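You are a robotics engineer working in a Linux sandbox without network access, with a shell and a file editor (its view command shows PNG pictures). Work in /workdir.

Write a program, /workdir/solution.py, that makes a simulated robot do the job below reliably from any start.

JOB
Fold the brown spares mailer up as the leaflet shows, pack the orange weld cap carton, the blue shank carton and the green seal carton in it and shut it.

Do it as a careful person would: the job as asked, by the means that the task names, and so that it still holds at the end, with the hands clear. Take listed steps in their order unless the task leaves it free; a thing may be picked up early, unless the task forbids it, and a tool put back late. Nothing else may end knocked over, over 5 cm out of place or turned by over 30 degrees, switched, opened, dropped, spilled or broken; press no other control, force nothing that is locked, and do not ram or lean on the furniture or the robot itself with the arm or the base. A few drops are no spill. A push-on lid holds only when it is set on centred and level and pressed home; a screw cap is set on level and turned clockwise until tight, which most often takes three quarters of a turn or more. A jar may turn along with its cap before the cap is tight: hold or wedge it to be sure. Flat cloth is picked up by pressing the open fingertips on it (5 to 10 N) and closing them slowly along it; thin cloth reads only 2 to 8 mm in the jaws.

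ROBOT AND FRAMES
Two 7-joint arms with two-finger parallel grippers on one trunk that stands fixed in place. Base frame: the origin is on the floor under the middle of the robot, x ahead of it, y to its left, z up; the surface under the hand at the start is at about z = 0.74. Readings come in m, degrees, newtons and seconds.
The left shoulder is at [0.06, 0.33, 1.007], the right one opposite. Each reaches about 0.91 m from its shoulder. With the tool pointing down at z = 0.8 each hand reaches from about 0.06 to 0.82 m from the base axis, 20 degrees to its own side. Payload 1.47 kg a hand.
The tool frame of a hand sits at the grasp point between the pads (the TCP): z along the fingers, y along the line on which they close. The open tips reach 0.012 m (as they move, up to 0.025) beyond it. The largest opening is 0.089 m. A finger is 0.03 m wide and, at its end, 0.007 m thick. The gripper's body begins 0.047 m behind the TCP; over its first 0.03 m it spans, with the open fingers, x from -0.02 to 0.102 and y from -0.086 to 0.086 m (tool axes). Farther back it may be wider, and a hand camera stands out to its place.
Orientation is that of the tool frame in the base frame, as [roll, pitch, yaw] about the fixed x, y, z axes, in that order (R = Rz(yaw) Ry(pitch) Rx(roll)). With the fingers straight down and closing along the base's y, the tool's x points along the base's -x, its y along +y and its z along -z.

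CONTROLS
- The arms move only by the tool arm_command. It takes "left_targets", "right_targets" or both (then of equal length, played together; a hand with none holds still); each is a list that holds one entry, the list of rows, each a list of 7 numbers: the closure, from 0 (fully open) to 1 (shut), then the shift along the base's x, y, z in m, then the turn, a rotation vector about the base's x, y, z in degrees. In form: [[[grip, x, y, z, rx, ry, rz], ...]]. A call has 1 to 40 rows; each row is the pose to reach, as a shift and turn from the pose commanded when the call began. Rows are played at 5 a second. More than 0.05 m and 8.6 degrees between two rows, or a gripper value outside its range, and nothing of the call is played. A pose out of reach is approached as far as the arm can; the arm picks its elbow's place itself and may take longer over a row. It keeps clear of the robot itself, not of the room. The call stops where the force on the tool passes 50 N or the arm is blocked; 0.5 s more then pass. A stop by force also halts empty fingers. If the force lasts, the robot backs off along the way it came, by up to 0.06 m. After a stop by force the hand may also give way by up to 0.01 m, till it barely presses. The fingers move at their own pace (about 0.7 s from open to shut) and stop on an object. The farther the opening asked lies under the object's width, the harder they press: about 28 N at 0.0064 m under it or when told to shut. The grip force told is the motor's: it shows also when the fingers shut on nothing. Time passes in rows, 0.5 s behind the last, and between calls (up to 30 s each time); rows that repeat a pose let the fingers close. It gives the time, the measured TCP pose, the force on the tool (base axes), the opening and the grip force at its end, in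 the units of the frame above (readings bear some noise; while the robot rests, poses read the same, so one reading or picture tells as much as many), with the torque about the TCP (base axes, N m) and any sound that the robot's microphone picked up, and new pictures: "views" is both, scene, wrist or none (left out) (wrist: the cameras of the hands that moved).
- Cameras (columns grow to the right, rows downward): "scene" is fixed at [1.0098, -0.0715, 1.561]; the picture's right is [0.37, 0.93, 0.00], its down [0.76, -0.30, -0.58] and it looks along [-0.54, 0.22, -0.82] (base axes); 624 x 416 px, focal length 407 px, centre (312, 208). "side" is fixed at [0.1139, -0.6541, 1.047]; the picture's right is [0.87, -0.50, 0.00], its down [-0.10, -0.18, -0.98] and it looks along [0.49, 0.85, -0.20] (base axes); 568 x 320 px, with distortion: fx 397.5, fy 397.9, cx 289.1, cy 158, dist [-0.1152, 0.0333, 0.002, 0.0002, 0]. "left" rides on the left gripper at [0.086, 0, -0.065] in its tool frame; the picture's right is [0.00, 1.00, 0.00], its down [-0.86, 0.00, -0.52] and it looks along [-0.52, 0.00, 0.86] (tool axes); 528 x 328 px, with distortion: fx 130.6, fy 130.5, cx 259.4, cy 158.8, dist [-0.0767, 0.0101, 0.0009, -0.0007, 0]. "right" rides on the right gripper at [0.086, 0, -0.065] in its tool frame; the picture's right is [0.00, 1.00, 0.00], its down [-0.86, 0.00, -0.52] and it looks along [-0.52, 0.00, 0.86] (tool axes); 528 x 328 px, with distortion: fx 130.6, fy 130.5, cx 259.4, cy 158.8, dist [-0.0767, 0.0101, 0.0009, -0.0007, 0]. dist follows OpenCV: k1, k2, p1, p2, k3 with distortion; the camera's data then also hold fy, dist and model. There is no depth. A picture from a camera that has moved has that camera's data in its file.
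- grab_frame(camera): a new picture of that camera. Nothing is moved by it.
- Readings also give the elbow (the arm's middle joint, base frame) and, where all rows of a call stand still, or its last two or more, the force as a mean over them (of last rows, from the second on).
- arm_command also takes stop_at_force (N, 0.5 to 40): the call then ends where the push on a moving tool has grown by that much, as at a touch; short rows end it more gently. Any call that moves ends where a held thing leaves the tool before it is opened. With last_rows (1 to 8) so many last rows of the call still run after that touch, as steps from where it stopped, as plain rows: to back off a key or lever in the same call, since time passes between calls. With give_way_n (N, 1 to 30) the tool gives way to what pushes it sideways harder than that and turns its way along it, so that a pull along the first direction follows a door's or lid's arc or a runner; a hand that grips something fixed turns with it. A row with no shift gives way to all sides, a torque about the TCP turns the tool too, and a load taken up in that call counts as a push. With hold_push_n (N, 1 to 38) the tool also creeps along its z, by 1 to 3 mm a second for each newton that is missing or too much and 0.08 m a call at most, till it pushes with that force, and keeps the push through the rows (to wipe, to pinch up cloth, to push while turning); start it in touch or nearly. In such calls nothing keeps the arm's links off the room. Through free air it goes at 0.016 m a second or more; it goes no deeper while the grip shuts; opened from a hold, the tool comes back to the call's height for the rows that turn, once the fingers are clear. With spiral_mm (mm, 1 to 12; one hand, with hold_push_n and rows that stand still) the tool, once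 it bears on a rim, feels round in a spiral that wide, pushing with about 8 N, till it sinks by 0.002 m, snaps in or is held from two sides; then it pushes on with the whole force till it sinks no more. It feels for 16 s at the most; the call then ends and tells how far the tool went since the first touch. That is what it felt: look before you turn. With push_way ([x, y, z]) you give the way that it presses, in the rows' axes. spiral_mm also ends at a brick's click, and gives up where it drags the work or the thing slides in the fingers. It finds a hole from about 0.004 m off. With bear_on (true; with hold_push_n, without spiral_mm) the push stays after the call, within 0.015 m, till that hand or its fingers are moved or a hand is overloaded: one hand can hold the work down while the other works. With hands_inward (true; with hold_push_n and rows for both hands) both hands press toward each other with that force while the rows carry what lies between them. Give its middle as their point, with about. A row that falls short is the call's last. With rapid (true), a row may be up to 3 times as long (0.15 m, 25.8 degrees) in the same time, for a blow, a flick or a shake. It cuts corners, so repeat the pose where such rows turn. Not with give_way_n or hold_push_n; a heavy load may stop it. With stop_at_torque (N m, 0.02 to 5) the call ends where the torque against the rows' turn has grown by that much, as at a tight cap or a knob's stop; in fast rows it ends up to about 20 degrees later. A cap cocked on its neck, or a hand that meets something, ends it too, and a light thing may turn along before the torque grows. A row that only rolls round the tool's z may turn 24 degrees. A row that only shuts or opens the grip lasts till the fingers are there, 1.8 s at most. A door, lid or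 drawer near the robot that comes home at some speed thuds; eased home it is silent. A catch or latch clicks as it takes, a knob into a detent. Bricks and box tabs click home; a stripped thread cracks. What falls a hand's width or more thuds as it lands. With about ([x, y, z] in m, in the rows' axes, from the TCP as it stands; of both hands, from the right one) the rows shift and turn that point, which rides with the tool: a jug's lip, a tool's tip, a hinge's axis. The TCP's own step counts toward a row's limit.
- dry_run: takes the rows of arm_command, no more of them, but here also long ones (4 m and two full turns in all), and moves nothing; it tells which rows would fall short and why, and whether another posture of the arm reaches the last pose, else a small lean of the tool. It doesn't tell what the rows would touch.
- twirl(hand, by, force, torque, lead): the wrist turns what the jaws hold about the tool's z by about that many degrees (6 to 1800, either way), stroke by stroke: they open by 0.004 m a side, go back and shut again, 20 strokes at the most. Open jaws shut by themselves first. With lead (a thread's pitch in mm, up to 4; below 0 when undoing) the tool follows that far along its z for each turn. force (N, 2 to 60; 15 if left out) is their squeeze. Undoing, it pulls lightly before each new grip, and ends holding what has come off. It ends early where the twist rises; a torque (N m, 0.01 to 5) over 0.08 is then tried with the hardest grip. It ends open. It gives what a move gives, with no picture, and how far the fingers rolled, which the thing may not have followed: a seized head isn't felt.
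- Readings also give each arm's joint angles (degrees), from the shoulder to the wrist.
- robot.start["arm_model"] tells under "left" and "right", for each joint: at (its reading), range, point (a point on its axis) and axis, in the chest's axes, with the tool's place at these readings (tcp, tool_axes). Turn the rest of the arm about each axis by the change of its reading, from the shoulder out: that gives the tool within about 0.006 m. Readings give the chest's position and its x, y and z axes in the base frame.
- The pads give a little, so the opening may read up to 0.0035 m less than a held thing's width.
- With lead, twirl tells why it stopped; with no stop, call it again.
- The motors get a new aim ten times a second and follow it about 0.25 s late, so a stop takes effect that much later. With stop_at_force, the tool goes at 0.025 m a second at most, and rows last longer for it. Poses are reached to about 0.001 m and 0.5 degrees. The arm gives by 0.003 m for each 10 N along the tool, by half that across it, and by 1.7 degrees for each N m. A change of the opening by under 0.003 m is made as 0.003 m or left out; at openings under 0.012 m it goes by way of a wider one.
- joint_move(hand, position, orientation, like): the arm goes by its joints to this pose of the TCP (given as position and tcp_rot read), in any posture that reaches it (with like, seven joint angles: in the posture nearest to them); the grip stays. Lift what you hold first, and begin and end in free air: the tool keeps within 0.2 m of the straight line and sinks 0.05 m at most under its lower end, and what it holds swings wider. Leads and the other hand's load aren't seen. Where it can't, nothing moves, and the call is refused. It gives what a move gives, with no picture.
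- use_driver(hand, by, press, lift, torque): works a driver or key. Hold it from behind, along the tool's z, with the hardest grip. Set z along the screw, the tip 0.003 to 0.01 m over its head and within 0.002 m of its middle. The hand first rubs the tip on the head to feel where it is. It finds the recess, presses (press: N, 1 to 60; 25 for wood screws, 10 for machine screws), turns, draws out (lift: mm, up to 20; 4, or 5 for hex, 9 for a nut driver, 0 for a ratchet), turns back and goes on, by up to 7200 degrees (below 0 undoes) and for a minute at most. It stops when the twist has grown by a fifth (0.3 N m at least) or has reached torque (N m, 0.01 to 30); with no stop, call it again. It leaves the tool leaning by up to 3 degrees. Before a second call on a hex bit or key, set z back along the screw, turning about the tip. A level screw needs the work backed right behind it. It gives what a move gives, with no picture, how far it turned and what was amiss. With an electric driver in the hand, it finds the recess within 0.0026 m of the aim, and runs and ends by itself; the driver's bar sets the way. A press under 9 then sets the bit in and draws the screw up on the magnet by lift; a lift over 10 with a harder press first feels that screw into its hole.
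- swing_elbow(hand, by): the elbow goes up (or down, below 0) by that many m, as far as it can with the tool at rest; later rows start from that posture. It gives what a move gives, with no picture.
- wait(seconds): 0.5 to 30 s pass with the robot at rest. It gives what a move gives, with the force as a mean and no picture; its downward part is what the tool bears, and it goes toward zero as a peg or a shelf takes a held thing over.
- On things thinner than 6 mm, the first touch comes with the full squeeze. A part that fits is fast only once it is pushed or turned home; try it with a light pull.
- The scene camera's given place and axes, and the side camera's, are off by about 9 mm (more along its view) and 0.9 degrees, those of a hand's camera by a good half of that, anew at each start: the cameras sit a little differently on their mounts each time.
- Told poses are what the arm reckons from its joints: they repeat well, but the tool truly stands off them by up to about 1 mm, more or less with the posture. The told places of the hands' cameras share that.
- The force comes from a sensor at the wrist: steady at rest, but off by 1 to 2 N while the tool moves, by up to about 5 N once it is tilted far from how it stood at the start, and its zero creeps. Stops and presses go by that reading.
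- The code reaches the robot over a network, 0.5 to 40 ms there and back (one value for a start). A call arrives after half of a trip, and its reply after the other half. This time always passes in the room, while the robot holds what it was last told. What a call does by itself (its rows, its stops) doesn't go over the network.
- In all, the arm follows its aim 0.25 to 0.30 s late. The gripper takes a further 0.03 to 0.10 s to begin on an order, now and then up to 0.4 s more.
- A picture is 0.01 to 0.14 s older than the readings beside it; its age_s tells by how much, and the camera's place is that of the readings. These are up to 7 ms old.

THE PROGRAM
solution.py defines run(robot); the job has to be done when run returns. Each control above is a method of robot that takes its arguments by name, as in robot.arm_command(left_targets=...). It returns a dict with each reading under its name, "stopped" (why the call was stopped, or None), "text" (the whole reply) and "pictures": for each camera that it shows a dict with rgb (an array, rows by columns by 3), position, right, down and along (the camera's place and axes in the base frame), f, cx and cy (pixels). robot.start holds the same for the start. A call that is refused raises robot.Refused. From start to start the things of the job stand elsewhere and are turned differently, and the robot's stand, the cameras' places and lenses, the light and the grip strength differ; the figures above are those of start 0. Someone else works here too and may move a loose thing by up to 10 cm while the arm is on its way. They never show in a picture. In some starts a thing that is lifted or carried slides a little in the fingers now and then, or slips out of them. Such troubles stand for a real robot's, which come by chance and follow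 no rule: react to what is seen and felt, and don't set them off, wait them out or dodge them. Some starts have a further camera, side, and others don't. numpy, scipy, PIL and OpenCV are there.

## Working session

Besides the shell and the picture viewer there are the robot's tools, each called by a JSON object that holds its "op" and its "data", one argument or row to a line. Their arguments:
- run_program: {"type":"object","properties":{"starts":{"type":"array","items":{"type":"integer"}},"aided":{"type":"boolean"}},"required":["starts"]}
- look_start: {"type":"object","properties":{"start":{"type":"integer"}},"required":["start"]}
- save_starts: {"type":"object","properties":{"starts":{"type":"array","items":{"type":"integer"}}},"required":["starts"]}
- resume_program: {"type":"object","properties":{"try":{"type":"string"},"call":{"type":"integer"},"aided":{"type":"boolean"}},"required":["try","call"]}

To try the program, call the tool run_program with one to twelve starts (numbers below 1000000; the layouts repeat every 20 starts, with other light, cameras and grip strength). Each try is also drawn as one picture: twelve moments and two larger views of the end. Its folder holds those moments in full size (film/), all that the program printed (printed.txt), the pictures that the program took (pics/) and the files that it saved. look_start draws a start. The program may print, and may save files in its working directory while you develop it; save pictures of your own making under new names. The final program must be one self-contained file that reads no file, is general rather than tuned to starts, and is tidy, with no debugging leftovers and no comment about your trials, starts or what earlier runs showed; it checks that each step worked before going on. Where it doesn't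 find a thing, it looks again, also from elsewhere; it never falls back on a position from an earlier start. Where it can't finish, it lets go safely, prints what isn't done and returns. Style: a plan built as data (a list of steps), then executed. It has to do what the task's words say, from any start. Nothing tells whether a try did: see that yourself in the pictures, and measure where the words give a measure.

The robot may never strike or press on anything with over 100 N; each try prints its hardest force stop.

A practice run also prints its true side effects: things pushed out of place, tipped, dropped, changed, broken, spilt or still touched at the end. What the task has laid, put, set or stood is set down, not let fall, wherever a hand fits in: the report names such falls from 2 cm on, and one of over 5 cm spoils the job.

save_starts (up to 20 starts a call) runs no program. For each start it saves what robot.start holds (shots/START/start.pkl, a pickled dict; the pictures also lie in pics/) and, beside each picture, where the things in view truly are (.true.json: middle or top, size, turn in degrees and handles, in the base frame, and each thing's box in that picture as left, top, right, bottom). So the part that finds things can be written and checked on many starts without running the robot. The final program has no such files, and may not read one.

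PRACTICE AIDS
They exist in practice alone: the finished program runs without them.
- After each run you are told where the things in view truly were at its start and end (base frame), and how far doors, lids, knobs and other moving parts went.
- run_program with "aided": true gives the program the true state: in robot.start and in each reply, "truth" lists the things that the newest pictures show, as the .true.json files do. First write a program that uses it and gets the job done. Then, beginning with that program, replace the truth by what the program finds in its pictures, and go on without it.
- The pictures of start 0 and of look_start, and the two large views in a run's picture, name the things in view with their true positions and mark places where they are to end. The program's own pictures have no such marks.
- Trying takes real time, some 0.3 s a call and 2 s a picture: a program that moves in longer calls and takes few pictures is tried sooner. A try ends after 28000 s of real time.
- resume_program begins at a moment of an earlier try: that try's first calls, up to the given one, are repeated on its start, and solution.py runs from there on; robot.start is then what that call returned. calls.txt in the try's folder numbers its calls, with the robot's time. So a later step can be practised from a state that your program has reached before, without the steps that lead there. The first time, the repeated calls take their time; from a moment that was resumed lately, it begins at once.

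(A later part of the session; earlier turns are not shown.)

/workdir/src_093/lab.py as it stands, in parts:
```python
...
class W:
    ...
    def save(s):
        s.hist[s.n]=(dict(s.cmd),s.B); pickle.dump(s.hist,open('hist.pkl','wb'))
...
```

{"op": "run_program", "data": {
  "starts": [44,21,26,48,29,30]
}}

```text
start 44: the program ran to its end; ended at 759 s after 353 calls; force stops 0; side effects: none; picture: runs/094_start44/film.png
truly, at the start (base frame, m): brown spares mailer middle [0.456, 0.075, 0.741], turned 136.0 degrees; orange weld cap carton middle [0.544, 0.428, 0.753], turned 152.0 degrees; brown spares mailer inside top [0.453, 0.072, 0.743], turned 136.0 degrees; blue shank carton middle [0.385, -0.25, 0.753], turned -87.0 degrees; green seal carton middle [0.381, 0.364, 0.75], turned 30.0 degrees; brown spares mailer left back ear middle [0.483, -0.06, 0.741], turned to 0.0 degrees (shut 90.0, open 0.0); brown spares mailer left lid wing middle [0.417, -0.109, 0.741], turned to 0.0 degrees (shut 90.0, open 0.0); brown spares mailer left outer wall middle [0.541, -0.008, 0.741], turned to -0.0 degrees (shut 90.0, open 0.0); brown spares mailer back wall middle [0.401, 0.018, 0.741], turned to -0.0 degrees (shut 90.0, open 0.0); brown spares mailer left wall top middle [0.562, -0.028, 0.741], turned to 0.0 degrees (shut 90.0, open 0.0); brown spares mailer lid middle [0.346, -0.037, 0.741], turned to -0.0 degrees (shut 90.0, open 0.0); brown spares mailer left inner wall middle [0.582, -0.048, 0.741], turned to 0.0 degrees (shut 90.0, open 0.0); brown spares mailer tuck flap middle [0.294, -0.09, 0.741], turned to -0.0 degrees (shut 90.0, open 0.0); brown spares mailer left front ear middle [0.592, 0.052, 0.741], turned to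 -0.0 degrees (shut 90.0, open 0.0); brown spares mailer right front ear middle [0.43, 0.21, 0.741], turned to -0.0 degrees (shut 90.0, open 0.0); brown spares mailer front wall middle [0.512, 0.132, 0.741], turned to 0.0 degrees (shut 90.0, open 0.0)
truly, at the end (base frame, m): brown spares mailer middle [0.403, 0.017, 0.741], turned -92.0 degrees; orange weld cap carton middle [0.428, 0.051, 0.756], turned -93.0 degrees; brown spares mailer inside top [0.407, 0.017, 0.743], turned -92.0 degrees; blue shank carton middle [0.385, 0.001, 0.756], turned -93.0 degrees; green seal carton middle [0.423, -0.02, 0.753], turned -93.0 degrees; brown spares mailer left wall top middle [0.407, 0.107, 0.792], turned to 91.3 degrees (shut 90.0, open 0.0); brown spares mailer right wall top middle [0.399, -0.073, 0.792], turned to 93.0 degrees (shut 90.0, open 0.0); brown spares mailer left outer wall middle [0.407, 0.11, 0.767], turned to 89.4 degrees (shut 90.0, open 0.0); brown spares mailer right outer wall middle [0.399, -0.077, 0.767], turned to 89.5 degrees (shut 90.0, open 0.0); brown spares mailer left lid wing middle [0.406, 0.099, 0.773], turned to 88.7 degrees (shut 90.0, open 0.0); brown spares mailer right lid wing middle [0.399, -0.065, 0.773], turned to 88.7 degrees (shut 90.0, open 0.0); brown spares mailer left inner wall middle [0.406, 0.103, 0.767], turned to 87.9 degrees (shut 90.0, open 0.0); brown spares mailer left front ear middle [0.376, 0.108, 0.766], turned to 89.5 degrees (shut 90.0, open 0.0); brown spares mailer right inner wall middle [0.399, -0.069, 0.767], turned to 86.1 degrees (shut 90.0, open 0.0); brown spares mailer right back ear middle [0.429, -0.074, 0.765], turned to 89.5 degrees (shut 90.0, open 0.0); brown spares mailer right front ear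 middle [0.368, -0.072, 0.766], turned to 89.4 degrees (shut 90.0, open 0.0)
truly, parts that move: brown spares mailer left back ear turns from 90 (shut) to 0 (open) degrees: 0 at the start, -27.2 to 141.6 on the way, 89.5 at the end; brown spares mailer left lid wing turns from 90 (shut) to 0 (open) degrees: 0 at the start, -0.5 to 148.7 on the way, 88.7 at the end; brown spares mailer left outer wall turns from 90 (shut) to 0 (open) degrees: -0 at the start, -0 to 90.6 on the way, 89.4 at the end; brown spares mailer back wall turns from 90 (shut) to 0 (open) degrees: -0 at the start, -0 to 147.8 on the way, 91.4 at the end; brown spares mailer left wall top turns from 90 (shut) to 0 (open) degrees: 0 at the start, -0.1 to 95.5 on the way, 91.3 at the end; brown spares mailer lid turns from 90 (shut) to 0 (open) degrees: -0 at the start, -2.7 to 89.6 on the way, 89.6 at the end; brown spares mailer left inner wall turns from 90 (shut) to 0 (open) degrees: 0 at the start, 0 to 109.8 on the way, 87.9 at the end; brown spares mailer tuck flap turns from 90 (shut) to 0 (open) degrees: -0 at the start, -0 to 134 on the way, 90 at the end
Trouble: the orange carton slipped out of the hand
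The mailer is folded, packed and shut.

start 21: the program ran to its end; ended at 812 s after 382 calls; force stops 0; side effects: none; picture: runs/094_start21/film.png
truly, at the start (base frame, m): brown spares mailer middle [0.683, 0.064, 0.741], turned 57.0 degrees; orange weld cap carton middle [0.723, 0.292, 0.753], turned -73.0 degrees; brown spares mailer inside top [0.679, 0.066, 0.743], turned 57.0 degrees; blue shank carton middle [0.488, -0.12, 0.753], turned 30.0 degrees; green seal carton middle [0.585, 0.33, 0.75], turned 127.0 degrees; brown spares mailer right lid wing middle [0.603, 0.234, 0.741], turned to 0.0 degrees (shut 90.0, open 0.0); brown spares mailer tuck flap middle [0.488, 0.189, 0.741], turned to -0.0 degrees (shut 90.0, open 0.0); brown spares mailer lid middle [0.55, 0.149, 0.741], turned to -0.0 degrees (shut 90.0, open 0.0); brown spares mailer right back ear middle [0.678, 0.201, 0.741], turned to 0.0 degrees (shut 90.0, open 0.0); brown spares mailer back wall middle [0.616, 0.107, 0.741], turned to -0.0 degrees (shut 90.0, open 0.0); brown spares mailer left lid wing middle [0.495, 0.065, 0.741], turned to 0.0 degrees (shut 90.0, open 0.0); brown spares mailer right outer wall middle [0.747, 0.164, 0.741], turned to -0.0 degrees (shut 90.0, open 0.0); brown spares mailer right wall top middle [0.762, 0.188, 0.741], turned to 0.0 degrees (shut 90.0, open 0.0); brown spares mailer right inner wall middle [0.778, 0.212, 0.741], turned to 0.0 degrees (shut 90.0, open 0.0); brown spares mailer left back ear middle [0.556, 0.01, 0.741], turned to 0.0 degrees (shut 90.0, open 0.0); brown spares mailer left inner wall middle [0.588, -0.085, 0.741], turned to 0.0 degrees (shut 90.0, open 0.0)
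truly, at the end (base frame, m): brown spares mailer middle [0.485, 0.028, 0.741], turned -91.0 degrees; orange weld cap carton middle [0.511, 0.063, 0.756], turned 88.0 degrees; brown spares mailer inside top [0.489, 0.028, 0.743], turned -91.0 degrees; blue shank carton middle [0.47, 0.011, 0.756], turned -91.0 degrees; green seal carton middle [0.509, -0.007, 0.753], turned 89.0 degrees; brown spares mailer right wall top middle [0.483, -0.062, 0.792], turned to 92.6 degrees (shut 90.0, open 0.0); brown spares mailer left wall top middle [0.486, 0.118, 0.793], turned to 89.8 degrees (shut 90.0, open 0.0); brown spares mailer right outer wall middle [0.483, -0.066, 0.767], turned to 89.4 degrees (shut 90.0, open 0.0); brown spares mailer left outer wall middle [0.486, 0.121, 0.767], turned to 89.4 degrees (shut 90.0, open 0.0); brown spares mailer right lid wing middle [0.482, -0.055, 0.776], turned to 88.6 degrees (shut 90.0, open 0.0); brown spares mailer left lid wing middle [0.485, 0.11, 0.776], turned to 88.6 degrees (shut 90.0, open 0.0); brown spares mailer right inner wall middle [0.483, -0.058, 0.767], turned to 86.6 degrees (shut 90.0, open 0.0); brown spares mailer left inner wall middle [0.486, 0.114, 0.768], turned to 89.4 degrees (shut 90.0, open 0.0); brown spares mailer left front ear middle [0.455, 0.119, 0.766], turned to 89.5 degrees (shut 90.0, open 0.0); brown spares mailer right back ear middle [0.513, -0.063, 0.765], turned to 89.5 degrees (shut 90.0, open 0.0); brown spares mailer right front ear middle [0.452, -0.062, 0.766], turned to 89.4 degrees (shut 90.0, open 0.0)
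truly, parts that move: brown spares mailer right lid wing turns from 90 (shut) to 0 (open) degrees: 0 at the start, 0 to 148.1 on the way, 88.6 at the end; brown spares mailer tuck flap turns from 90 (shut) to 0 (open) degrees: -0 at the start, -0 to 133.9 on the way, 92.6 at the end; brown spares mailer lid turns from 90 (shut) to 0 (open) degrees: -0 at the start, -2.5 to 86.9 on the way, 86.8 at the end; brown spares mailer right back ear turns from 90 (shut) to 0 (open) degrees: 0 at the start, -25.3 to 141.8 on the way, 89.5 at the end; brown spares mailer back wall turns from 90 (shut) to 0 (open) degrees: -0 at the start, -0 to 147.2 on the way, 91.4 at the end; brown spares mailer left lid wing turns from 90 (shut) to 0 (open) degrees: 0 at the start, -0.3 to 149.1 on the way, 88.6 at the end; brown spares mailer right outer wall turns from 90 (shut) to 0 (open) degrees: -0 at the start, -0 to 90.6 on the way, 89.4 at the end; brown spares mailer right wall top turns from 90 (shut) to 0 (open) degrees: 0 at the start, -0.1 to 99.1 on the way, 92.6 at the end
Trouble: the green carton slipped out of the hand
The mailer is folded, packed and shut.

start 26: the program ran to its end; ended at 775 s after 355 calls; force stops 0; side effects: none; picture: runs/094_start26/film.png
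truly, at the start (base frame, m): brown spares mailer middle [0.48, 0.012, 0.741], turned 37.0 degrees; orange weld cap carton middle [0.41, 0.283, 0.753], turned 25.0 degrees; brown spares mailer inside top [0.477, 0.015, 0.743], turned 37.0 degrees; blue shank carton middle [0.545, -0.329, 0.753], turned -44.0 degrees; green seal carton middle [0.606, 0.264, 0.75], turned -19.0 degrees; brown spares mailer left front ear middle [0.435, -0.119, 0.741], turned to -0.0 degrees (shut 90.0, open 0.0); brown spares mailer left outer wall middle [0.384, -0.059, 0.741], turned to -0.0 degrees (shut 90.0, open 0.0); brown spares mailer left wall top middle [0.361, -0.076, 0.741], turned to 0.0 degrees (shut 90.0, open 0.0); brown spares mailer left inner wall middle [0.338, -0.093, 0.741], turned to 0.0 degrees (shut 90.0, open 0.0); brown spares mailer front wall middle [0.527, -0.052, 0.741], turned to 0.0 degrees (shut 90.0, open 0.0); brown spares mailer left back ear middle [0.342, 0.007, 0.741], turned to 0.0 degrees (shut 90.0, open 0.0); brown spares mailer right lid wing middle [0.466, 0.199, 0.741], turned to 0.0 degrees (shut 90.0, open 0.0); brown spares mailer tuck flap middle [0.342, 0.198, 0.741], turned to -0.0 degrees (shut 90.0, open 0.0); brown spares mailer lid middle [0.386, 0.138, 0.741], turned to -0.0 degrees (shut 90.0, open 0.0); brown spares mailer back wall middle [0.432, 0.076, 0.741], turned to -0.0 degrees (shut 90.0, open 0.0); brown spares mailer right front ear middle [0.617, 0.016, 0.741], turned to -0.0 degrees (shut 90.0, open 0.0)
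truly, at the end (base frame, m): brown spares mailer middle [0.437, 0.026, 0.741], turned -91.0 degrees; orange weld cap carton middle [0.463, 0.062, 0.756], turned 88.0 degrees; brown spares mailer inside top [0.441, 0.026, 0.743], turned -91.0 degrees; blue shank carton middle [0.42, 0.009, 0.756], turned -90.0 degrees; green seal carton middle [0.461, -0.009, 0.753], turned 89.0 degrees; brown spares mailer right wall top middle [0.435, -0.064, 0.792], turned to 92.6 degrees (shut 90.0, open 0.0); brown spares mailer left wall top middle [0.438, 0.117, 0.792], turned to 91.3 degrees (shut 90.0, open 0.0); brown spares mailer right outer wall middle [0.435, -0.067, 0.767], turned to 89.5 degrees (shut 90.0, open 0.0); brown spares mailer left outer wall middle [0.438, 0.12, 0.767], turned to 89.4 degrees (shut 90.0, open 0.0); brown spares mailer right lid wing middle [0.435, -0.056, 0.772], turned to 88.7 degrees (shut 90.0, open 0.0); brown spares mailer right inner wall middle [0.436, -0.06, 0.767], turned to 86.6 degrees (shut 90.0, open 0.0); brown spares mailer left lid wing middle [0.437, 0.109, 0.772], turned to 88.7 degrees (shut 90.0, open 0.0); brown spares mailer left inner wall middle [0.438, 0.113, 0.767], turned to 87.9 degrees (shut 90.0, open 0.0); brown spares mailer right front ear middle [0.405, -0.063, 0.766], turned to 89.4 degrees (shut 90.0, open 0.0); brown spares mailer right back ear middle [0.465, -0.064, 0.765], turned to 89.5 degrees (shut 90.0, open 0.0); brown spares mailer left front ear middle [0.407, 0.117, 0.766], turned to 89.4 degrees (shut 90.0, open 0.0)
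truly, parts that move: brown spares mailer left front ear turns from 90 (shut) to 0 (open) degrees: -0 at the start, -41.2 to 145.3 on the way, 89.4 at the end; brown spares mailer left outer wall turns from 90 (shut) to 0 (open) degrees: -0 at the start, -0 to 90.6 on the way, 89.4 at the end; brown spares mailer left wall top turns from 90 (shut) to 0 (open) degrees: 0 at the start, -0.2 to 94 on the way, 91.3 at the end; brown spares mailer left inner wall turns from 90 (shut) to 0 (open) degrees: 0 at the start, 0 to 109.4 on the way, 87.9 at the end; brown spares mailer front wall turns from 90 (shut) to 0 (open) degrees: 0 at the start, 0 to 150 on the way, 89 at the end; brown spares mailer left back ear turns from 90 (shut) to 0 (open) degrees: 0 at the start, -24.1 to 141.1 on the way, 89.5 at the end; brown spares mailer right lid wing turns from 90 (shut) to 0 (open) degrees: 0 at the start, 0 to 150.2 on the way, 88.7 at the end; brown spares mailer tuck flap turns from 90 (shut) to 0 (open) degrees: -0 at the start, -0 to 135.2 on the way, 88.7 at the end
The mailer is folded, packed and shut.

start 48: the program ran to its end; ended at 784 s after 365 calls; force stops 0; side effects: none; picture: runs/094_start48/film.png
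truly, at the start (base frame, m): brown spares mailer middle [0.339, 0.031, 0.741], turned -106.0 degrees; orange weld cap carton middle [0.26, 0.4, 0.753], turned 61.0 degrees; brown spares mailer inside top [0.343, 0.03, 0.743], turned -106.0 degrees; blue shank carton middle [0.33, -0.254, 0.753], turned 153.0 degrees; green seal carton middle [0.405, 0.382, 0.75], turned 154.0 degrees; brown spares mailer right lid wing middle [0.463, -0.11, 0.741], turned to 0.0 degrees (shut 90.0, open 0.0); brown spares mailer lid middle [0.49, -0.013, 0.741], turned to -0.0 degrees (shut 90.0, open 0.0); brown spares mailer right back ear middle [0.382, -0.1, 0.741], turned to 0.0 degrees (shut 90.0, open 0.0); brown spares mailer back wall middle [0.415, 0.009, 0.741], turned to -0.0 degrees (shut 90.0, open 0.0); brown spares mailer tuck flap middle [0.561, -0.034, 0.741], turned to -0.0 degrees (shut 90.0, open 0.0); brown spares mailer right outer wall middle [0.306, -0.083, 0.741], turned to -0.0 degrees (shut 90.0, open 0.0); brown spares mailer left lid wing middle [0.519, 0.083, 0.741], turned to 0.0 degrees (shut 90.0, open 0.0); brown spares mailer right wall top middle [0.297, -0.111, 0.741], turned to 0.0 degrees (shut 90.0, open 0.0); brown spares mailer left back ear middle [0.446, 0.118, 0.741], turned to 0.0 degrees (shut 90.0, open 0.0); brown spares mailer right inner wall middle [0.289, -0.138, 0.741], turned to 0.0 degrees (shut 90.0, open 0.0); brown spares mailer left inner wall middle [0.388, 0.2, 0.741], turned to 0.0 degrees (shut 90.0, open 0.0)
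truly, at the end (base frame, m): brown spares mailer middle [0.403, 0.028, 0.741], turned -94.0 degrees; orange weld cap carton middle [0.428, 0.061, 0.756], turned -96.0 degrees; brown spares mailer inside top [0.407, 0.028, 0.743], turned -94.0 degrees; blue shank carton middle [0.387, 0.014, 0.756], turned 86.0 degrees; green seal carton middle [0.424, -0.009, 0.753], turned -95.0 degrees; brown spares mailer left wall top middle [0.409, 0.118, 0.792], turned to 91.2 degrees (shut 90.0, open 0.0); brown spares mailer right wall top middle [0.396, -0.062, 0.792], turned to 92.5 degrees (shut 90.0, open 0.0); brown spares mailer left outer wall middle [0.41, 0.121, 0.767], turned to 89.4 degrees (shut 90.0, open 0.0); brown spares mailer right outer wall middle [0.396, -0.065, 0.767], turned to 89.4 degrees (shut 90.0, open 0.0); brown spares mailer left front ear middle [0.378, 0.12, 0.766], turned to 89.5 degrees (shut 90.0, open 0.0); brown spares mailer left lid wing middle [0.409, 0.11, 0.772], turned to 88.7 degrees (shut 90.0, open 0.0); brown spares mailer left inner wall middle [0.409, 0.114, 0.767], turned to 88.0 degrees (shut 90.0, open 0.0); brown spares mailer right lid wing middle [0.396, -0.054, 0.772], turned to 88.7 degrees (shut 90.0, open 0.0); brown spares mailer right back ear middle [0.426, -0.064, 0.765], turned to 89.5 degrees (shut 90.0, open 0.0); brown spares mailer right inner wall middle [0.396, -0.058, 0.767], turned to 86.7 degrees (shut 90.0, open 0.0); brown spares mailer left back ear middle [0.439, 0.116, 0.765], turned to 89.5 degrees (shut 90.0, open 0.0)
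truly, parts that move: brown spares mailer right lid wing turns from 90 (shut) to 0 (open) degrees: 0 at the start, 0 to 149.3 on the way, 88.7 at the end; brown spares mailer lid turns from 90 (shut) to 0 (open) degrees: -0 at the start, -2.9 to 91 on the way, 90.9 at the end; brown spares mailer right back ear turns from 90 (shut) to 0 (open) degrees: 0 at the start, -24.9 to 138.2 on the way, 89.5 at the end; brown spares mailer back wall turns from 90 (shut) to 0 (open) degrees: -0 at the start, -0 to 147 on the way, 91.4 at the end; brown spares mailer tuck flap turns from 90 (shut) to 0 (open) degrees: -0 at the start, -0 to 136.7 on the way, 88.6 at the end; brown spares mailer right outer wall turns from 90 (shut) to 0 (open) degrees: -0 at the start, -0 to 90.6 on the way, 89.4 at the end; brown spares mailer left lid wing turns from 90 (shut) to 0 (open) degrees: 0 at the start, -0.6 to 149.8 on the way, 88.7 at the end; brown spares mailer right wall top turns from 90 (shut) to 0 (open) degrees: 0 at the start, -0.1 to 99.1 on the way, 92.5 at the end
Trouble: the orange carton slipped out of the hand
The mailer is folded, packed and shut.

start 29: the program ran to its end; ended at 789 s after 359 calls; force stops 0; side effects: none; picture: runs/094_start29/film.png
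truly, at the start (base frame, m): brown spares mailer middle [0.557, 0.003, 0.741], turned -15.0 degrees; orange weld cap carton middle [0.562, 0.381, 0.753], turned -81.0 degrees; brown spares mailer inside top [0.558, 0.007, 0.743], turned -15.0 degrees; blue shank carton middle [0.595, -0.164, 0.753], turned -13.0 degrees; green seal carton middle [0.675, 0.331, 0.75], turned 110.0 degrees; brown spares mailer left front ear middle [0.427, -0.043, 0.741], turned to -0.0 degrees (shut 90.0, open 0.0); brown spares mailer left lid wing middle [0.501, 0.183, 0.741], turned to 0.0 degrees (shut 90.0, open 0.0); brown spares mailer left back ear middle [0.468, 0.108, 0.741], turned to 0.0 degrees (shut 90.0, open 0.0); brown spares mailer left wall top middle [0.414, 0.042, 0.741], turned to 0.0 degrees (shut 90.0, open 0.0); brown spares mailer left outer wall middle [0.442, 0.034, 0.741], turned to -0.0 degrees (shut 90.0, open 0.0); brown spares mailer left inner wall middle [0.387, 0.049, 0.741], turned to 0.0 degrees (shut 90.0, open 0.0); brown spares mailer front wall middle [0.536, -0.073, 0.741], turned to 0.0 degrees (shut 90.0, open 0.0); brown spares mailer lid middle [0.598, 0.155, 0.741], turned to -0.0 degrees (shut 90.0, open 0.0); brown spares mailer tuck flap middle [0.617, 0.227, 0.741], turned to -0.0 degrees (shut 90.0, open 0.0); brown spares mailer back wall middle [0.577, 0.08, 0.741], turned to -0.0 degrees (shut 90.0, open 0.0); brown spares mailer right front ear middle [0.646, -0.102, 0.741], turned to -0.0 degrees (shut 90.0, open 0.0)
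truly, at the end (base frame, m): brown spares mailer middle [0.439, 0.024, 0.741], turned -89.0 degrees; orange weld cap carton middle [0.467, 0.06, 0.756], turned 89.0 degrees; brown spares mailer inside top [0.443, 0.025, 0.743], turned -89.0 degrees; blue shank carton middle [0.424, 0.008, 0.756], turned -90.0 degrees; green seal carton middle [0.463, -0.011, 0.753], turned 90.0 degrees; brown spares mailer left wall top middle [0.438, 0.115, 0.793], turned to 87.8 degrees (shut 90.0, open 0.0); brown spares mailer right wall top middle [0.44, -0.066, 0.792], turned to 92.6 degrees (shut 90.0, open 0.0); brown spares mailer left outer wall middle [0.438, 0.118, 0.767], turned to 89.4 degrees (shut 90.0, open 0.0); brown spares mailer right outer wall middle [0.44, -0.069, 0.767], turned to 89.4 degrees (shut 90.0, open 0.0); brown spares mailer left lid wing middle [0.437, 0.107, 0.775], turned to 88.6 degrees (shut 90.0, open 0.0); brown spares mailer right lid wing middle [0.438, -0.058, 0.775], turned to 88.6 degrees (shut 90.0, open 0.0); brown spares mailer left inner wall middle [0.438, 0.111, 0.768], turned to 91.4 degrees (shut 90.0, open 0.0); brown spares mailer right inner wall middle [0.44, -0.062, 0.767], turned to 86.6 degrees (shut 90.0, open 0.0); brown spares mailer right front ear middle [0.409, -0.066, 0.766], turned to 89.4 degrees (shut 90.0, open 0.0); brown spares mailer left back ear middle [0.468, 0.115, 0.765], turned to 89.5 degrees (shut 90.0, open 0.0); brown spares mailer left front ear middle [0.407, 0.114, 0.766], turned to 89.5 degrees (shut 90.0, open 0.0)
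truly, parts that move: brown spares mailer left front ear turns from 90 (shut) to 0 (open) degrees: -0 at the start, -39.2 to 145.6 on the way, 89.5 at the end; brown spares mailer left lid wing turns from 90 (shut) to 0 (open) degrees: 0 at the start, -0.4 to 149.1 on the way, 88.6 at the end; brown spares mailer left back ear turns from 90 (shut) to 0 (open) degrees: 0 at the start, -24.9 to 141.6 on the way, 89.5 at the end; brown spares mailer left wall top turns from 90 (shut) to 0 (open) degrees: 0 at the start, -0.2 to 89.9 on the way, 87.8 at the end; brown spares mailer left outer wall turns from 90 (shut) to 0 (open) degrees: -0 at the start, -0 to 90.5 on the way, 89.4 at the end; brown spares mailer left inner wall turns from 90 (shut) to 0 (open) degrees: 0 at the start, 0 to 110 on the way, 91.4 at the end; brown spares mailer front wall turns from 90 (shut) to 0 (open) degrees: 0 at the start, 0 to 149.5 on the way, 89.1 at the end; brown spares mailer lid turns from 90 (shut) to 0 (open) degrees: -0 at the start, -2.8 to 87.8 on the way, 87.7 at the end
The mailer is folded, packed and shut.

start 30: the program ran to its end; ended at 898 s after 435 calls; force stops 2, the hardest at 51 N; side effects: none; picture: runs/094_start30/film.png
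truly, at the start (base frame, m): brown spares mailer middle [0.536, 0.073, 0.741], turned 70.0 degrees; orange weld cap carton middle [0.563, 0.33, 0.753], turned -34.0 degrees; brown spares mailer inside top [0.533, 0.074, 0.743], turned 70.0 degrees; blue shank carton middle [0.567, -0.293, 0.753], turned 85.0 degrees; green seal carton middle [0.642, 0.358, 0.75], turned -104.0 degrees; brown spares mailer left inner wall middle [0.475, -0.093, 0.741], turned to 0.0 degrees (shut 90.0, open 0.0); brown spares mailer left wall top middle [0.485, -0.066, 0.741], turned to 0.0 degrees (shut 90.0, open 0.0); brown spares mailer left outer wall middle [0.495, -0.039, 0.741], turned to -0.0 degrees (shut 90.0, open 0.0); brown spares mailer left back ear middle [0.423, -0.006, 0.741], turned to 0.0 degrees (shut 90.0, open 0.0); brown spares mailer left front ear middle [0.57, -0.061, 0.741], turned to -0.0 degrees (shut 90.0, open 0.0); brown spares mailer left lid wing middle [0.353, 0.034, 0.741], turned to 0.0 degrees (shut 90.0, open 0.0); brown spares mailer right lid wing middle [0.423, 0.222, 0.741], turned to 0.0 degrees (shut 90.0, open 0.0); brown spares mailer back wall middle [0.462, 0.1, 0.741], turned to -0.0 degrees (shut 90.0, open 0.0); brown spares mailer lid middle [0.389, 0.128, 0.741], turned to -0.0 degrees (shut 90.0, open 0.0); brown spares mailer right back ear middle [0.503, 0.206, 0.741], turned to 0.0 degrees (shut 90.0, open 0.0); brown spares mailer tuck flap middle [0.319, 0.154, 0.741], turned to -0.0 degrees (shut 90.0, open 0.0)
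truly, at the end (base frame, m): brown spares mailer middle [0.16, 0.249, 0.03], turned -120.0 degrees; orange weld cap carton middle [0.209, 0.3, 0.023], turned 150.0 degrees; blue shank carton middle [0.134, 0.276, 0.042], turned 62.0 degrees; green seal carton middle [0.164, 0.257, 0.039], turned -117.0 degrees
truly, parts that move: brown spares mailer left inner wall turns from 90 (shut) to 0 (open) degrees: 0 at the start, 0 to 109.8 on the way, 85.3 at the end; brown spares mailer left wall top turns from 90 (shut) to 0 (open) degrees: 0 at the start, -0.2 to 95.1 on the way, 95.1 at the end; brown spares mailer left outer wall turns from 90 (shut) to 0 (open) degrees: -0 at the start, -0 to 90.6 on the way, 89.5 at the end; brown spares mailer left back ear turns from 90 (shut) to 0 (open) degrees: 0 at the start, -23 to 141.5 on the way, 89.5 at the end; brown spares mailer left front ear turns from 90 (shut) to 0 (open) degrees: -0 at the start, -42.8 to 144.9 on the way, 89.5 at the end; brown spares mailer left lid wing turns from 90 (shut) to 0 (open) degrees: 0 at the start, -0.3 to 149.5 on the way, 70.3 at the end; brown spares mailer right lid wing turns from 90 (shut) to 0 (open) degrees: 0 at the start, 0 to 111.3 on the way, 54.8 at the end; brown spares mailer back wall turns from 90 (shut) to 0 (open) degrees: -0 at the start, -0 to 146.3 on the way, 88.4 at the end
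Trouble: stopped in row 11 (left hand): the force on the tool passed its limit at 50 N (the readings are from after the stop); the commanded pose is now the measured one
Trouble: stopped in row 8 (left hand): the force on the tool passed its limit at 51 N (the readings are from after the stop); the commanded pose is now the measured one
Trouble: a pose is out of reach
Trouble: a pose is out of reach
Trouble: a pose is out of reach
Not done: shut the lid.
```

View /workdir/runs/094_start30/film.png

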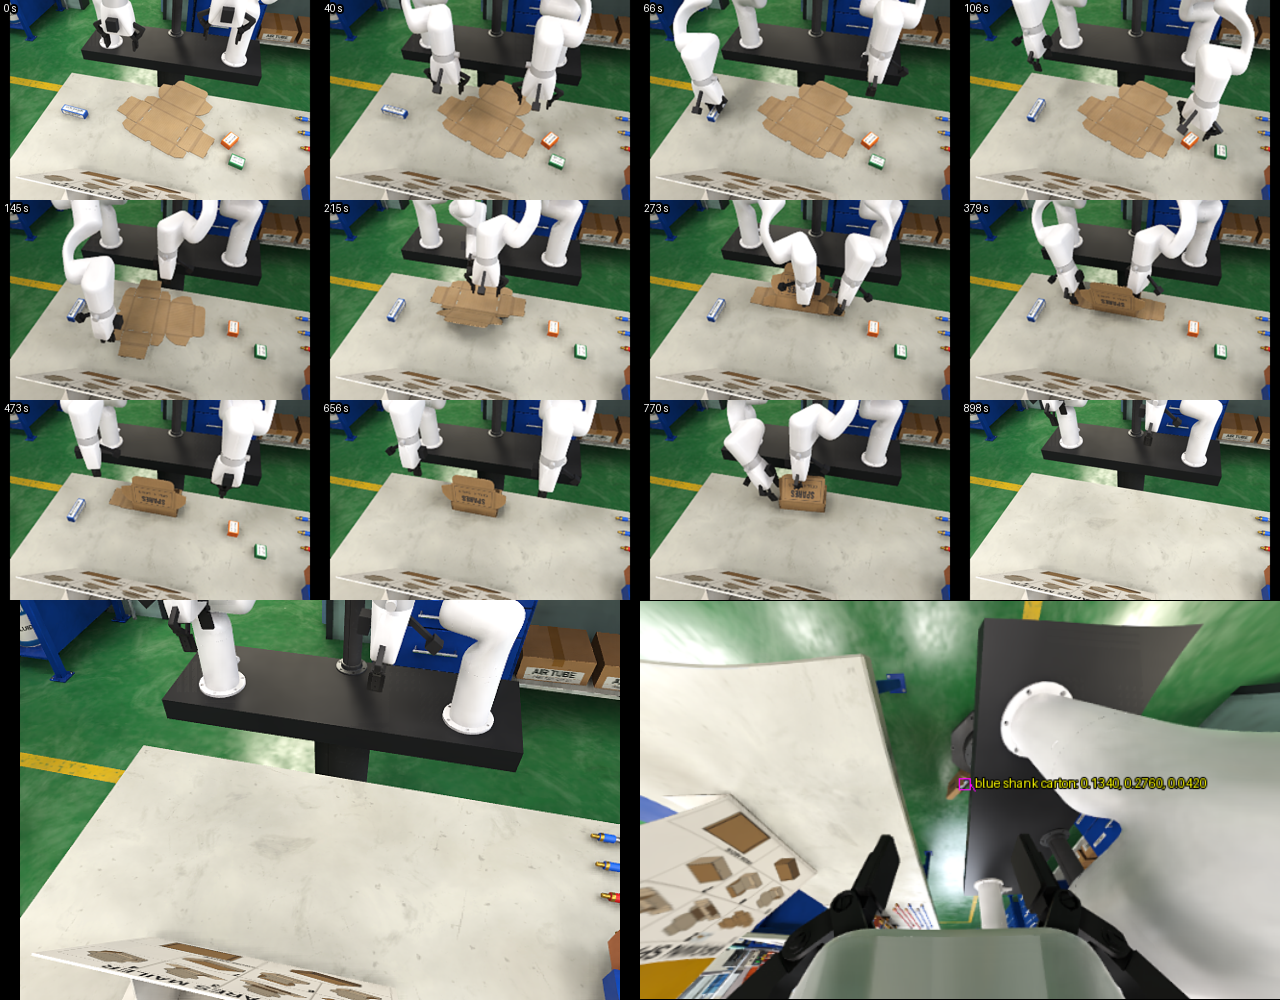

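```bash
cd /workdir; ls runs/094_start30 runs/094_start30/film; ls runs/094_start30/pics | grep png | tail -50 | tr '\n' ' '; sed -n '300,440p' runs/094_start30/calls.txt | cut -c1-110 | head -20
```

```text
runs/094_start30:
calls.txt
film
film.png
pics
printed.txt
solution.py

runs/094_start30/film:
00_0s.png
01_40s.png
02_66s.png
03_106s.png
04_145s.png
05_215s.png
06_273s.png
07_379s.png
08_473s.png
09_656s.png
10_770s.png
11_898s.png
170_left.png 171_right.png 180_left.png 181_right.png 199_left.png 200_right.png 217_left.png 218_right.png 257_left.png 258_right.png 297_left.png 298_right.png 301_left.png 303_left.png 305_left.png 317_left.png 321_left.png 322_right.png 325_right.png 336_right.png 339_left.png 340_right.png 343_left.png 355_left.png 362_left.png 363_right.png 376_left.png 377_right.png 389_left.png 390_right.png 405_left.png 406_right.png 421_left.png 422_right.png 425_left.png 426_right.png 441_left.png 442_right.png 444_left.png 445_right.png 463_left.png 464_right.png 467_left.png 468_right.png 470_left.png 471_right.png 473_left.png 474_right.png 476_left.png 477_right.png 300 618.7 s arm_command
301 620.3 s arm_command
302 621.7 s arm_command
303 622.6 s arm_command
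304 631.1 s arm_command
305 634.5 s arm_command
306 635.4 s arm_command
307 637.6 s arm_command
308 638.9 s arm_command
309 640.5 s arm_command
310 640.5 s grab_frame
311 642.5 s arm_command
312 645.0 s arm_command
313 648.2 s joint_move
314 656.0 s arm_command
315 657.5 s arm_command
316 657.5 s grab_frame
317 657.6 s grab_frame
318 664.2 s arm_command
319 667.6 s arm_command
```

```bash
cd /workdir && cat mont.py; sed -n '318,400p' runs/094_start30/calls.txt | awk '{printf "%s:%s:%s ", $1,$2,substr($4,1,1)}'; cd runs/094_start30/pics; python3 - <<'EOF'
from PIL import Image,ImageDraw
fs=['362_left','363_right','376_left','377_right','389_left','390_right','405_left','406_right','421_left','422_right']
W,H=528,328
im=Image.new('RGB',(W*2,H*5))
for i,f in enumerate(fs):
    a=Image.open(f+'.png').convert('RGB'); ImageDraw.Draw(a).text((4,4),f,fill='red'); im.paste(a,((i%2)*W,(i//2)*H))
im.save('/workdir/v/m.png')
EOF
```

```text
import sys,cv2,numpy as np
# mont.py out cols scale crop(x0,y0,x1,y1 or -) files...
out,cols,sc,crop=sys.argv[1],int(sys.argv[2]),float(sys.argv[3]),sys.argv[4]
ims=[]
for f in sys.argv[5:]:
    im=cv2.imread(f)
    if crop!='-':
        x0,y0,x1,y1=map(int,crop.split(',')); im=im[y0:y1,x0:x1]
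    im=cv2.resize(im,None,fx=sc,fy=sc,interpolation=cv2.INTER_CUBIC if sc>1 else cv2.INTER_AREA)
    cv2.putText(im,f.split('/')[-1][:-4],(3,14),0,0.5,(0,255,255),1)
    ims.append(im)
H=max(i.shape[0] for i in ims);W=max(i.shape[1] for i in ims)
ims=[cv2.copyMakeBorder(i,0,H-i.shape[0],0,W-i.shape[1],0) for i in ims]
while len(ims)%cols: ims.append(np.zeros_like(ims[0]))
cv2.imwrite(out,np.vstack([np.hstack(ims[i:i+cols]) for i in range(0,len(ims),cols)]))
318:664.2:a 319:667.6:a 320:669.8:a 321:671.5:a 322:680.0:a 323:681.4:a 324:683.9:a 325:685.5:a 326:688.0:a 327:694.8:a 328:696.5:a 329:696.5:g 330:696.5:g 331:699.8:a 332:701.9:a 333:703.5:a 334:705.2:a 335:706.9:a 336:714.9:a 337:717.6:a 338:719.0:a 339:719.9:a 340:722.3:a 341:724.0:a 342:724.0:g 343:724.1:g 344:727.8:a 345:729.9:a 346:731.5:a 347:733.0:a 348:734.8:a 349:742.7:a 350:745.5:a 351:746.8:a 352:747.8:a 353:750.7:a 354:752.3:j 355:754.7:a 356:756.4:a 357:756.4:g 358:756.5:g 359:759.9:a 360:762.6:a 361:764.3:a 362:765.9:a 363:768.8:a 364:770.1:a 365:774.1:a 366:776.1:a 367:779.0:a 368:780.1:a 369:781.9:a 370:784.8:a 371:786.3:a 372:786.3:g 373:786.4:g 374:789.6:a 375:791.2:a 376:791.2:g 377:791.2:g 378:794.7:a 379:797.6:a 380:799.4:a 381:801.5:a 382:804.0:a 383:805.8:a 384:809.4:a 385:811.3:a 386:813.2:a 387:814.4:a 388:816.1:a 389:819.0:a 390:820.6:a 391:820.6:g 392:820.6:g 393:823.4:a 394:823.4:g 395:823.4:g 396:826.8:a 397:830.3:a 398:832.9:a 399:834.9:a 400:839.1:a 
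```

View /workdir/v/m.png

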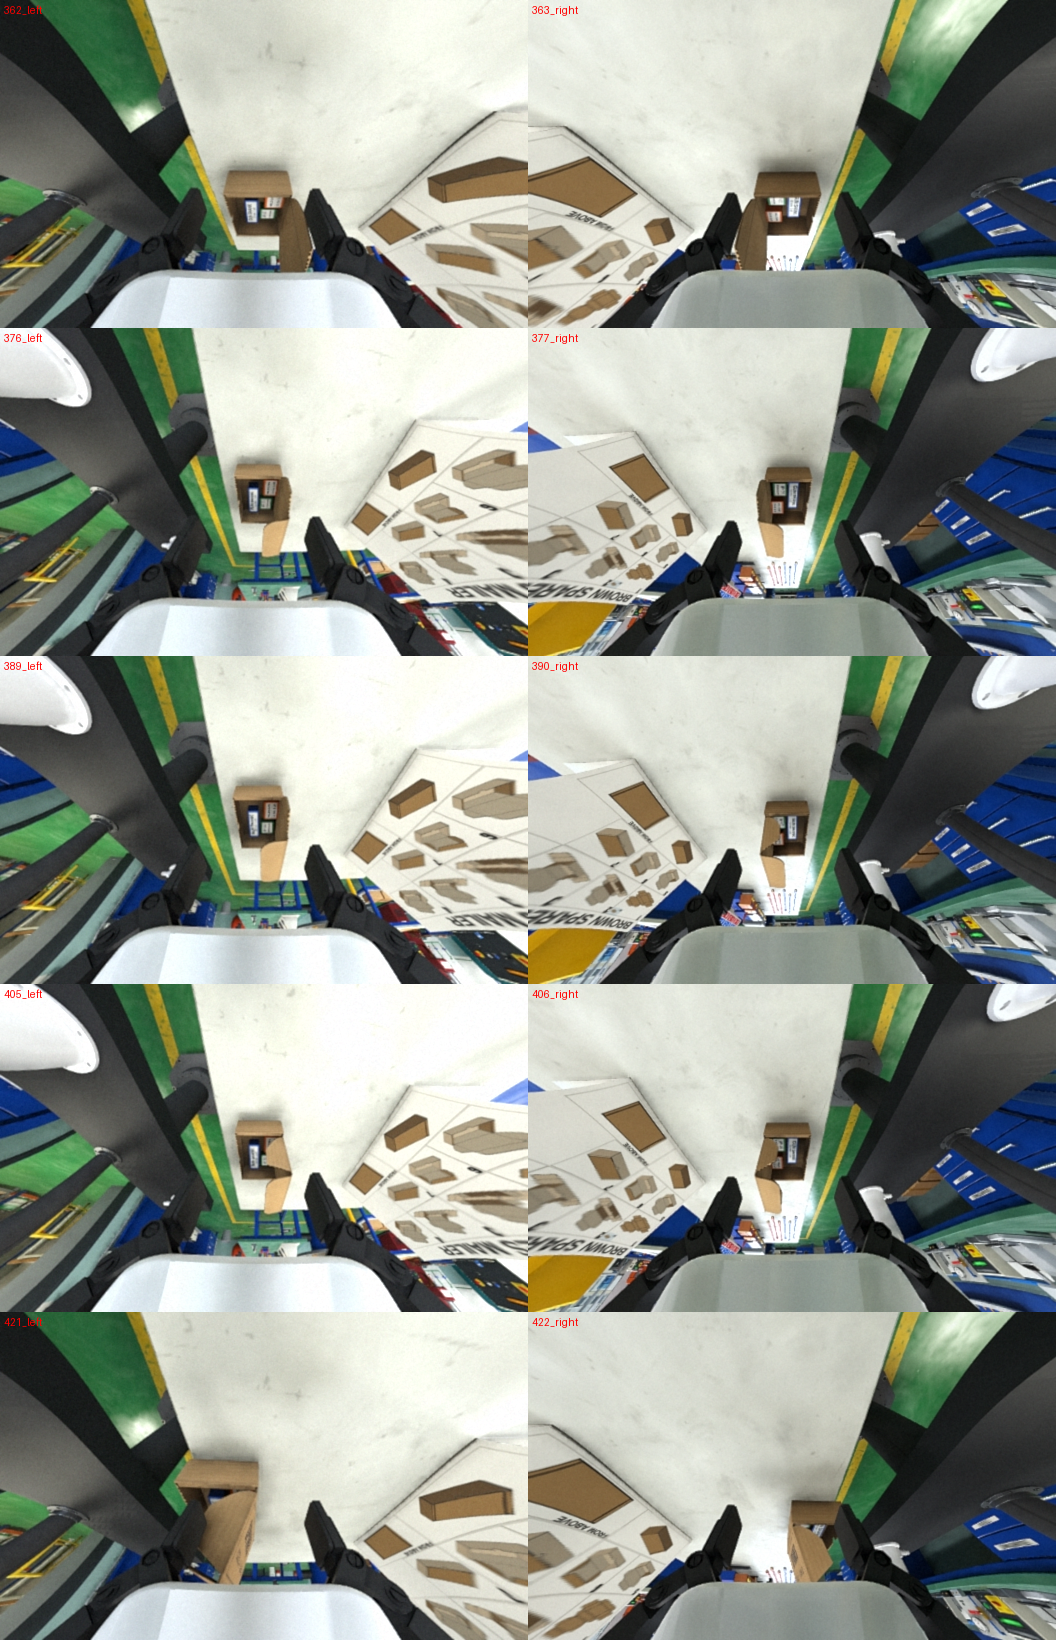

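```bash
cd /workdir && cat src/t3.py; cat D; cat L; cat src/ex.py | head -60; ls runs/094_start30/pics | grep png | head -30 | tr '\n' ' '; cat runs/094_start30/pics/390_right.json | head -c 700; cat src/ov.py
```

```text
from vt import *
import job,dev
S,out=pickle.load(open('/workdir/runs/081_start2/shoot.pkl','rb'))
f=lambda r,t: (round(r[0],1),np.r_[(r[1]-t)[:2],wrap(r[1][2]-t[2],180)],r[2]) if r else [None]
for i,(name,v,t) in enumerate(out):
    t0=time.time(); r=S.find_carton(v,name,(t[:2]-125,t[:2]+125)); dt=time.time()-t0
    print(name[0],*f(r,t),end=' | ')
print(f'{dt:.1f}s')
S=pickle.load(open('/workdir/runs/087_start9/hist.pkl','rb'))[10][2]['sight']
t=np.array([42.,424,-2]); ims=[]
for n in ('289','293','305','307','325','327','345','347'):
    v=load('087_start9',n+'_right'); r=S.find_carton([v],'blue',(t[:2]-125,t[:2]+125)); print(n,*f(r,t),[len(p) for p in v.patches('blue')])
    im=np.uint8(np.clip(v.rgb[...,::-1]*190,0,255)); 
    ims.append(cv2.resize(im[20:260,130:390],None,fx=1.3,fy=1.3))
cv2.imwrite('/tmp/m.png',np.vstack([np.hstack(ims[:4]),np.hstack(ims[4:])]))
S=pickle.load(open('/workdir/runs/088_start9/hist.pkl','rb'))[11][2]['sight']
for n,t,b in (('381',(-63.3,464,96),(0,431,1)),('393',(-63.3,464,96),(0,431,1)),('396',(-62.5,463.6,96),(0,431,1)),('410',(-60.6,466.6,123),(2,433,0)),('425',(-66.6,474.3,125),(-4,439,-1)),('428',(-66.6,474.3,125),(-4,439,-1))):
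    t=np.array(t,float); S.box=np.array(b,float)
    v=load('088_start9',n+'_left'); r=S.find_carton([v],'green',(t[:2]-125,t[:2]+125)); print(n,*f(r,t),[len(p) for p in v.patches('green')])
    m=v.colours['green']; im=np.uint8(np.clip(v.rgb[...,::-1]*300,0,255)); im2=im.copy(); im2[m]=(255,0,255)
    ims.append(np.vstack([cv2.resize(a[90:200,210:360],None,fx=1.5,fy=1.5) for a in (im,im2)]))
cv2.imwrite('/tmp/m.png',np.hstack(ims[-6:]))
#!/bin/bash
# D "args of dev.main"
printf "import sys; sys.path.insert(0,'/workdir/src')\nimport dev\ndef run(robot): dev.main(robot,$1)\n" > /workdir/solution.py
#!/bin/bash
# L [count] [grep -v pattern]
for d in $(ls -d /workdir/runs/* | tail -${1:-1}); do echo; echo "#### $(basename $d)"; sed 's/  */ /g; s/\[ /[/g; s/ \]/]/g; s/ $//' $d/log.txt | grep -Ev "${2:-XXXX}" | awk '{ if ($0 ~ /^==/ || length($0)>70) printf "\n%s", $0; else printf " %s", $0 }'; done; echo
from dev import *
from fold import *
from job import *
import dev,re
print=dev.print
class X(Dev):
    def st(s,lab):
        A=s.arms; s.views(); T=s.tang(); h=HANDS[s.side>0]; o=HANDS[s.side<0]; sd=s.side
        g=lambda k:f"{T[k]:.0f}" if k in T else '?'
        m=s.robot.truth.get('brown spares mailer')
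        print(f"[{s.robot.n}] {lab} o/t/i {g(('outer',sd))}/{g(('top',sd))}/{g(('inner',sd))} f/b {g('front')}/{g('back')} ears {g(('front ear',sd))}/{g(('back ear',sd))} t{m['tilt'] if m else ''} at{mirrored(placed(A.measured(h),inverse(s.sight.box)),sd)[:3]} F{A.force(h)} w{A.width(h):.1f}/{A.reply[h+'_grip_force']:.1f} H{A.force(o)}")
    def lock_side(s,side):
        def go(path,speed,hold=0,lab=''):
            s.go(right=path,speed=speed,hold=hold,side=side); s.st(lab or np.atleast_2d(path)[-1][[0,2,6]])
        s.st('start')
        exec(open('/workdir/src/ex_body.py').read())
        raise SystemExit
class Drop(Dev):
    """drops={name:[x,...]}: lets go where the hand is x from the box's middle"""
    pause=2; blocked=[]
    def bring(s,name,hand,grip,way,place,yaw):
        xs=s.drops.get(name)
        if xs and len(way)>3:
            x=xs.pop(0); P=np.vstack([np.linspace(a,b,40) for a,b in zip(way,way[1:])])
            loc=np.array([abs(placed(p,inverse(s.sight.box))[0]) for p in P]); i=int(np.argmin(np.abs(loc-x)))
            s.arms.move({hand:way[:i//40+1]+[P[i]]},speed=120)
            s.arms.move({hand:[shifted(P[i],width=P[i][6]+9)]},hold=s.pause)
            s.arms.move({hand:[shifted(p,width=p[6]+9) for p in way[i//40+1:]]},speed=120)
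            s.arms.move({hand:[way[-1]]},hold=2)
            s.views(); t=s.robot.truth.get(NM[name]); print('  drop',name,x,t and (np.round(placed(pose(*tb(t)[:2],t['centre'][2]*1000-740,tb(t)[2]),inverse(s.sight.box))[:4]),t.get('tilt')))
            way=way[-1:]
        super().bring(name,hand,grip,way,place,yaw)
class Shoot(Dev):
    def carry_out(s,step):
        out=[]; s.views()
        for name in CARTONS:
            for hand in HANDS:
                s.stand_by(180,0); s.views(); t=s.robot.truth.get(NM[name])
                if t: s.cartons[name]=(tb(t),np.array(CARTONS[name]))
                way=s.best_grip(name,hand,TURNS,list(product((0,20,35),(0,9,-9)))); g=s.grip(name,*way); print(name,hand,way,g)
                free=[s.sight.box[0]+(250 if hand=='right' else -250),g[1],120]; now=s.arms.aim[hand]
                over=shifted(g,z=65,width=g[6]+12)
                s.arms.move({hand:[np.r_[free,now[3:]],np.r_[free,over[3:]]]})
                for d in ((0,0,0),(8,-12,0),(0,0,35)):
                    s.arms.move({hand:[shifted(over,*d)]}); v=s.views([hand]); out.append((name,v,s.cartons[name][0]))
                s.arms.move({hand:[np.r_[free,over[3:]]]})
        pickle.dump((s.sight,out),open('shoot.pkl','wb')); raise SystemExit
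class Top(X):
    def carry_out(s,step):
        s.lock_side(s.side)
000_left.png 000_right.png 000_scene.png 000_side.png 006_left.png 007_right.png 010_left.png 011_right.png 014_right.png 018_left.png 019_right.png 021_left.png 022_right.png 025_left.png 026_right.png 028_left.png 029_right.png 032_left.png 033_right.png 035_left.png 036_right.png 039_right.png 053_left.png 054_right.png 056_left.png 057_right.png 060_left.png 074_left.png 075_right.png 077_left.png {"position": [0.437, -0.2444, 1.0309], "right": [-1.0, -0.001, -0.0039], "down": [-0.0033, 0.7549, 0.656], "along": [0.0023, 0.656, -0.7548], "f": 130.6, "cx": 259.4, "cy": 158.8, "fy": 130.5, "dist": [-0.0767, 0.0101, 0.0009, -0.0007, 0], "model": "radial", "age_s": 0.028}"""ov.py run look... : overlay"""
import sys
from vt import *
ims=[]
for n in sys.argv[2:]:
    V,S,T=pickle.load(open(glob.glob(f'/workdir/runs/{int(sys.argv[1]):03d}_*/look{n}.pkl')[0],'rb'))
    ims.append(np.hstack([overlay(v,S,2)[:,150:-150] for v in V]))
cv2.imwrite('/workdir/v/m.png',np.vstack(ims))
```

```bash
cd /workdir && grep -h -A2 "^==1[3-6]" runs/08[0-2]*/log.txt runs/07[3-9]*/log.txt 2>/dev/null | grep "q=" | grep -E "w=|tuck=" | cut -c1-120 | head -60
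```

```text
[347] q=0.93 [-26 482  -1] err[-0.4 -1.7 -0.4] tuck=82/80
[360] q=0.89 [-28 482   0] err[-1.1 -1.9 -0.4] rw=99/88
[373] q=0.90 [-26 483  -2]  rw=99/88 lw=90/86
[389] q=0.93 [-27 486  -2]  lid=93 rw=99/89
[348] q=0.89 [-25 431  -1]  tuck=78/79
[361] q=0.91 [-28 430   0] err[-1.7 -2.2 -0.2] rw=90/87
[374] q=0.89 [-26 431  -2]  lw=90/86
[305] q=0.89 [-22 399   0]  tuck=78/80
[318] q=0.92 [-24 400   1]  rw=90/86
[331] q=0.89 [-23 403  -1]  lw=90/87
[334] q=0.93 [-27 397  -2]  tuck=78/80
[349] q=0.93 [-27 399   0]  rw=90/87
[362] q=0.93 [-25 399  -2] err[-2.3 -0.8  0.4] lw=90/86
[321] q=0.91 [-27 432   1] err[-1.4 -1.9 -0.2] tuck=80/80
[334] q=0.95 [-30 433   2] err[-1.7 -1.4  0.2] rw=90/88
[347] q=0.96 [-28 434   1]  lw=112/86
[360] q=0.96 [-26 435  -1]  lw=90/88
[300] q=0.89 [-22 432  -1]  tuck=80/82
[313] q=0.89 [-24 433   0]  rw=98/87 rq3=49
[330] q=0.91 [-23 435  -1]  rw=98/87 lw=90/87
[346] q=0.90 [-23 438  -1] err[-0.1  1.7 -0.5] lid=93 rw=98/89
[286] q=0.88 [-21 399   0]  tuck=80/80
[299] q=0.87 [-23 400   1]  rw=90/87
[312] q=0.88 [-21 401  -1]  lw=90/87
[309] q=0.86 [-20 490   0]  tuck=77/79
[322] q=0.84 [-21 490   1]  rw=90/87
[335] q=0.86 [-20 491  -1]  lw=90/87
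[361] q=0.90 [-22 399  -1]  tuck=79/79
[374] q=0.92 [-24 400   1]  rw=90/86
[387] q=0.90 [-23 402  -1]  lw=90/87
```

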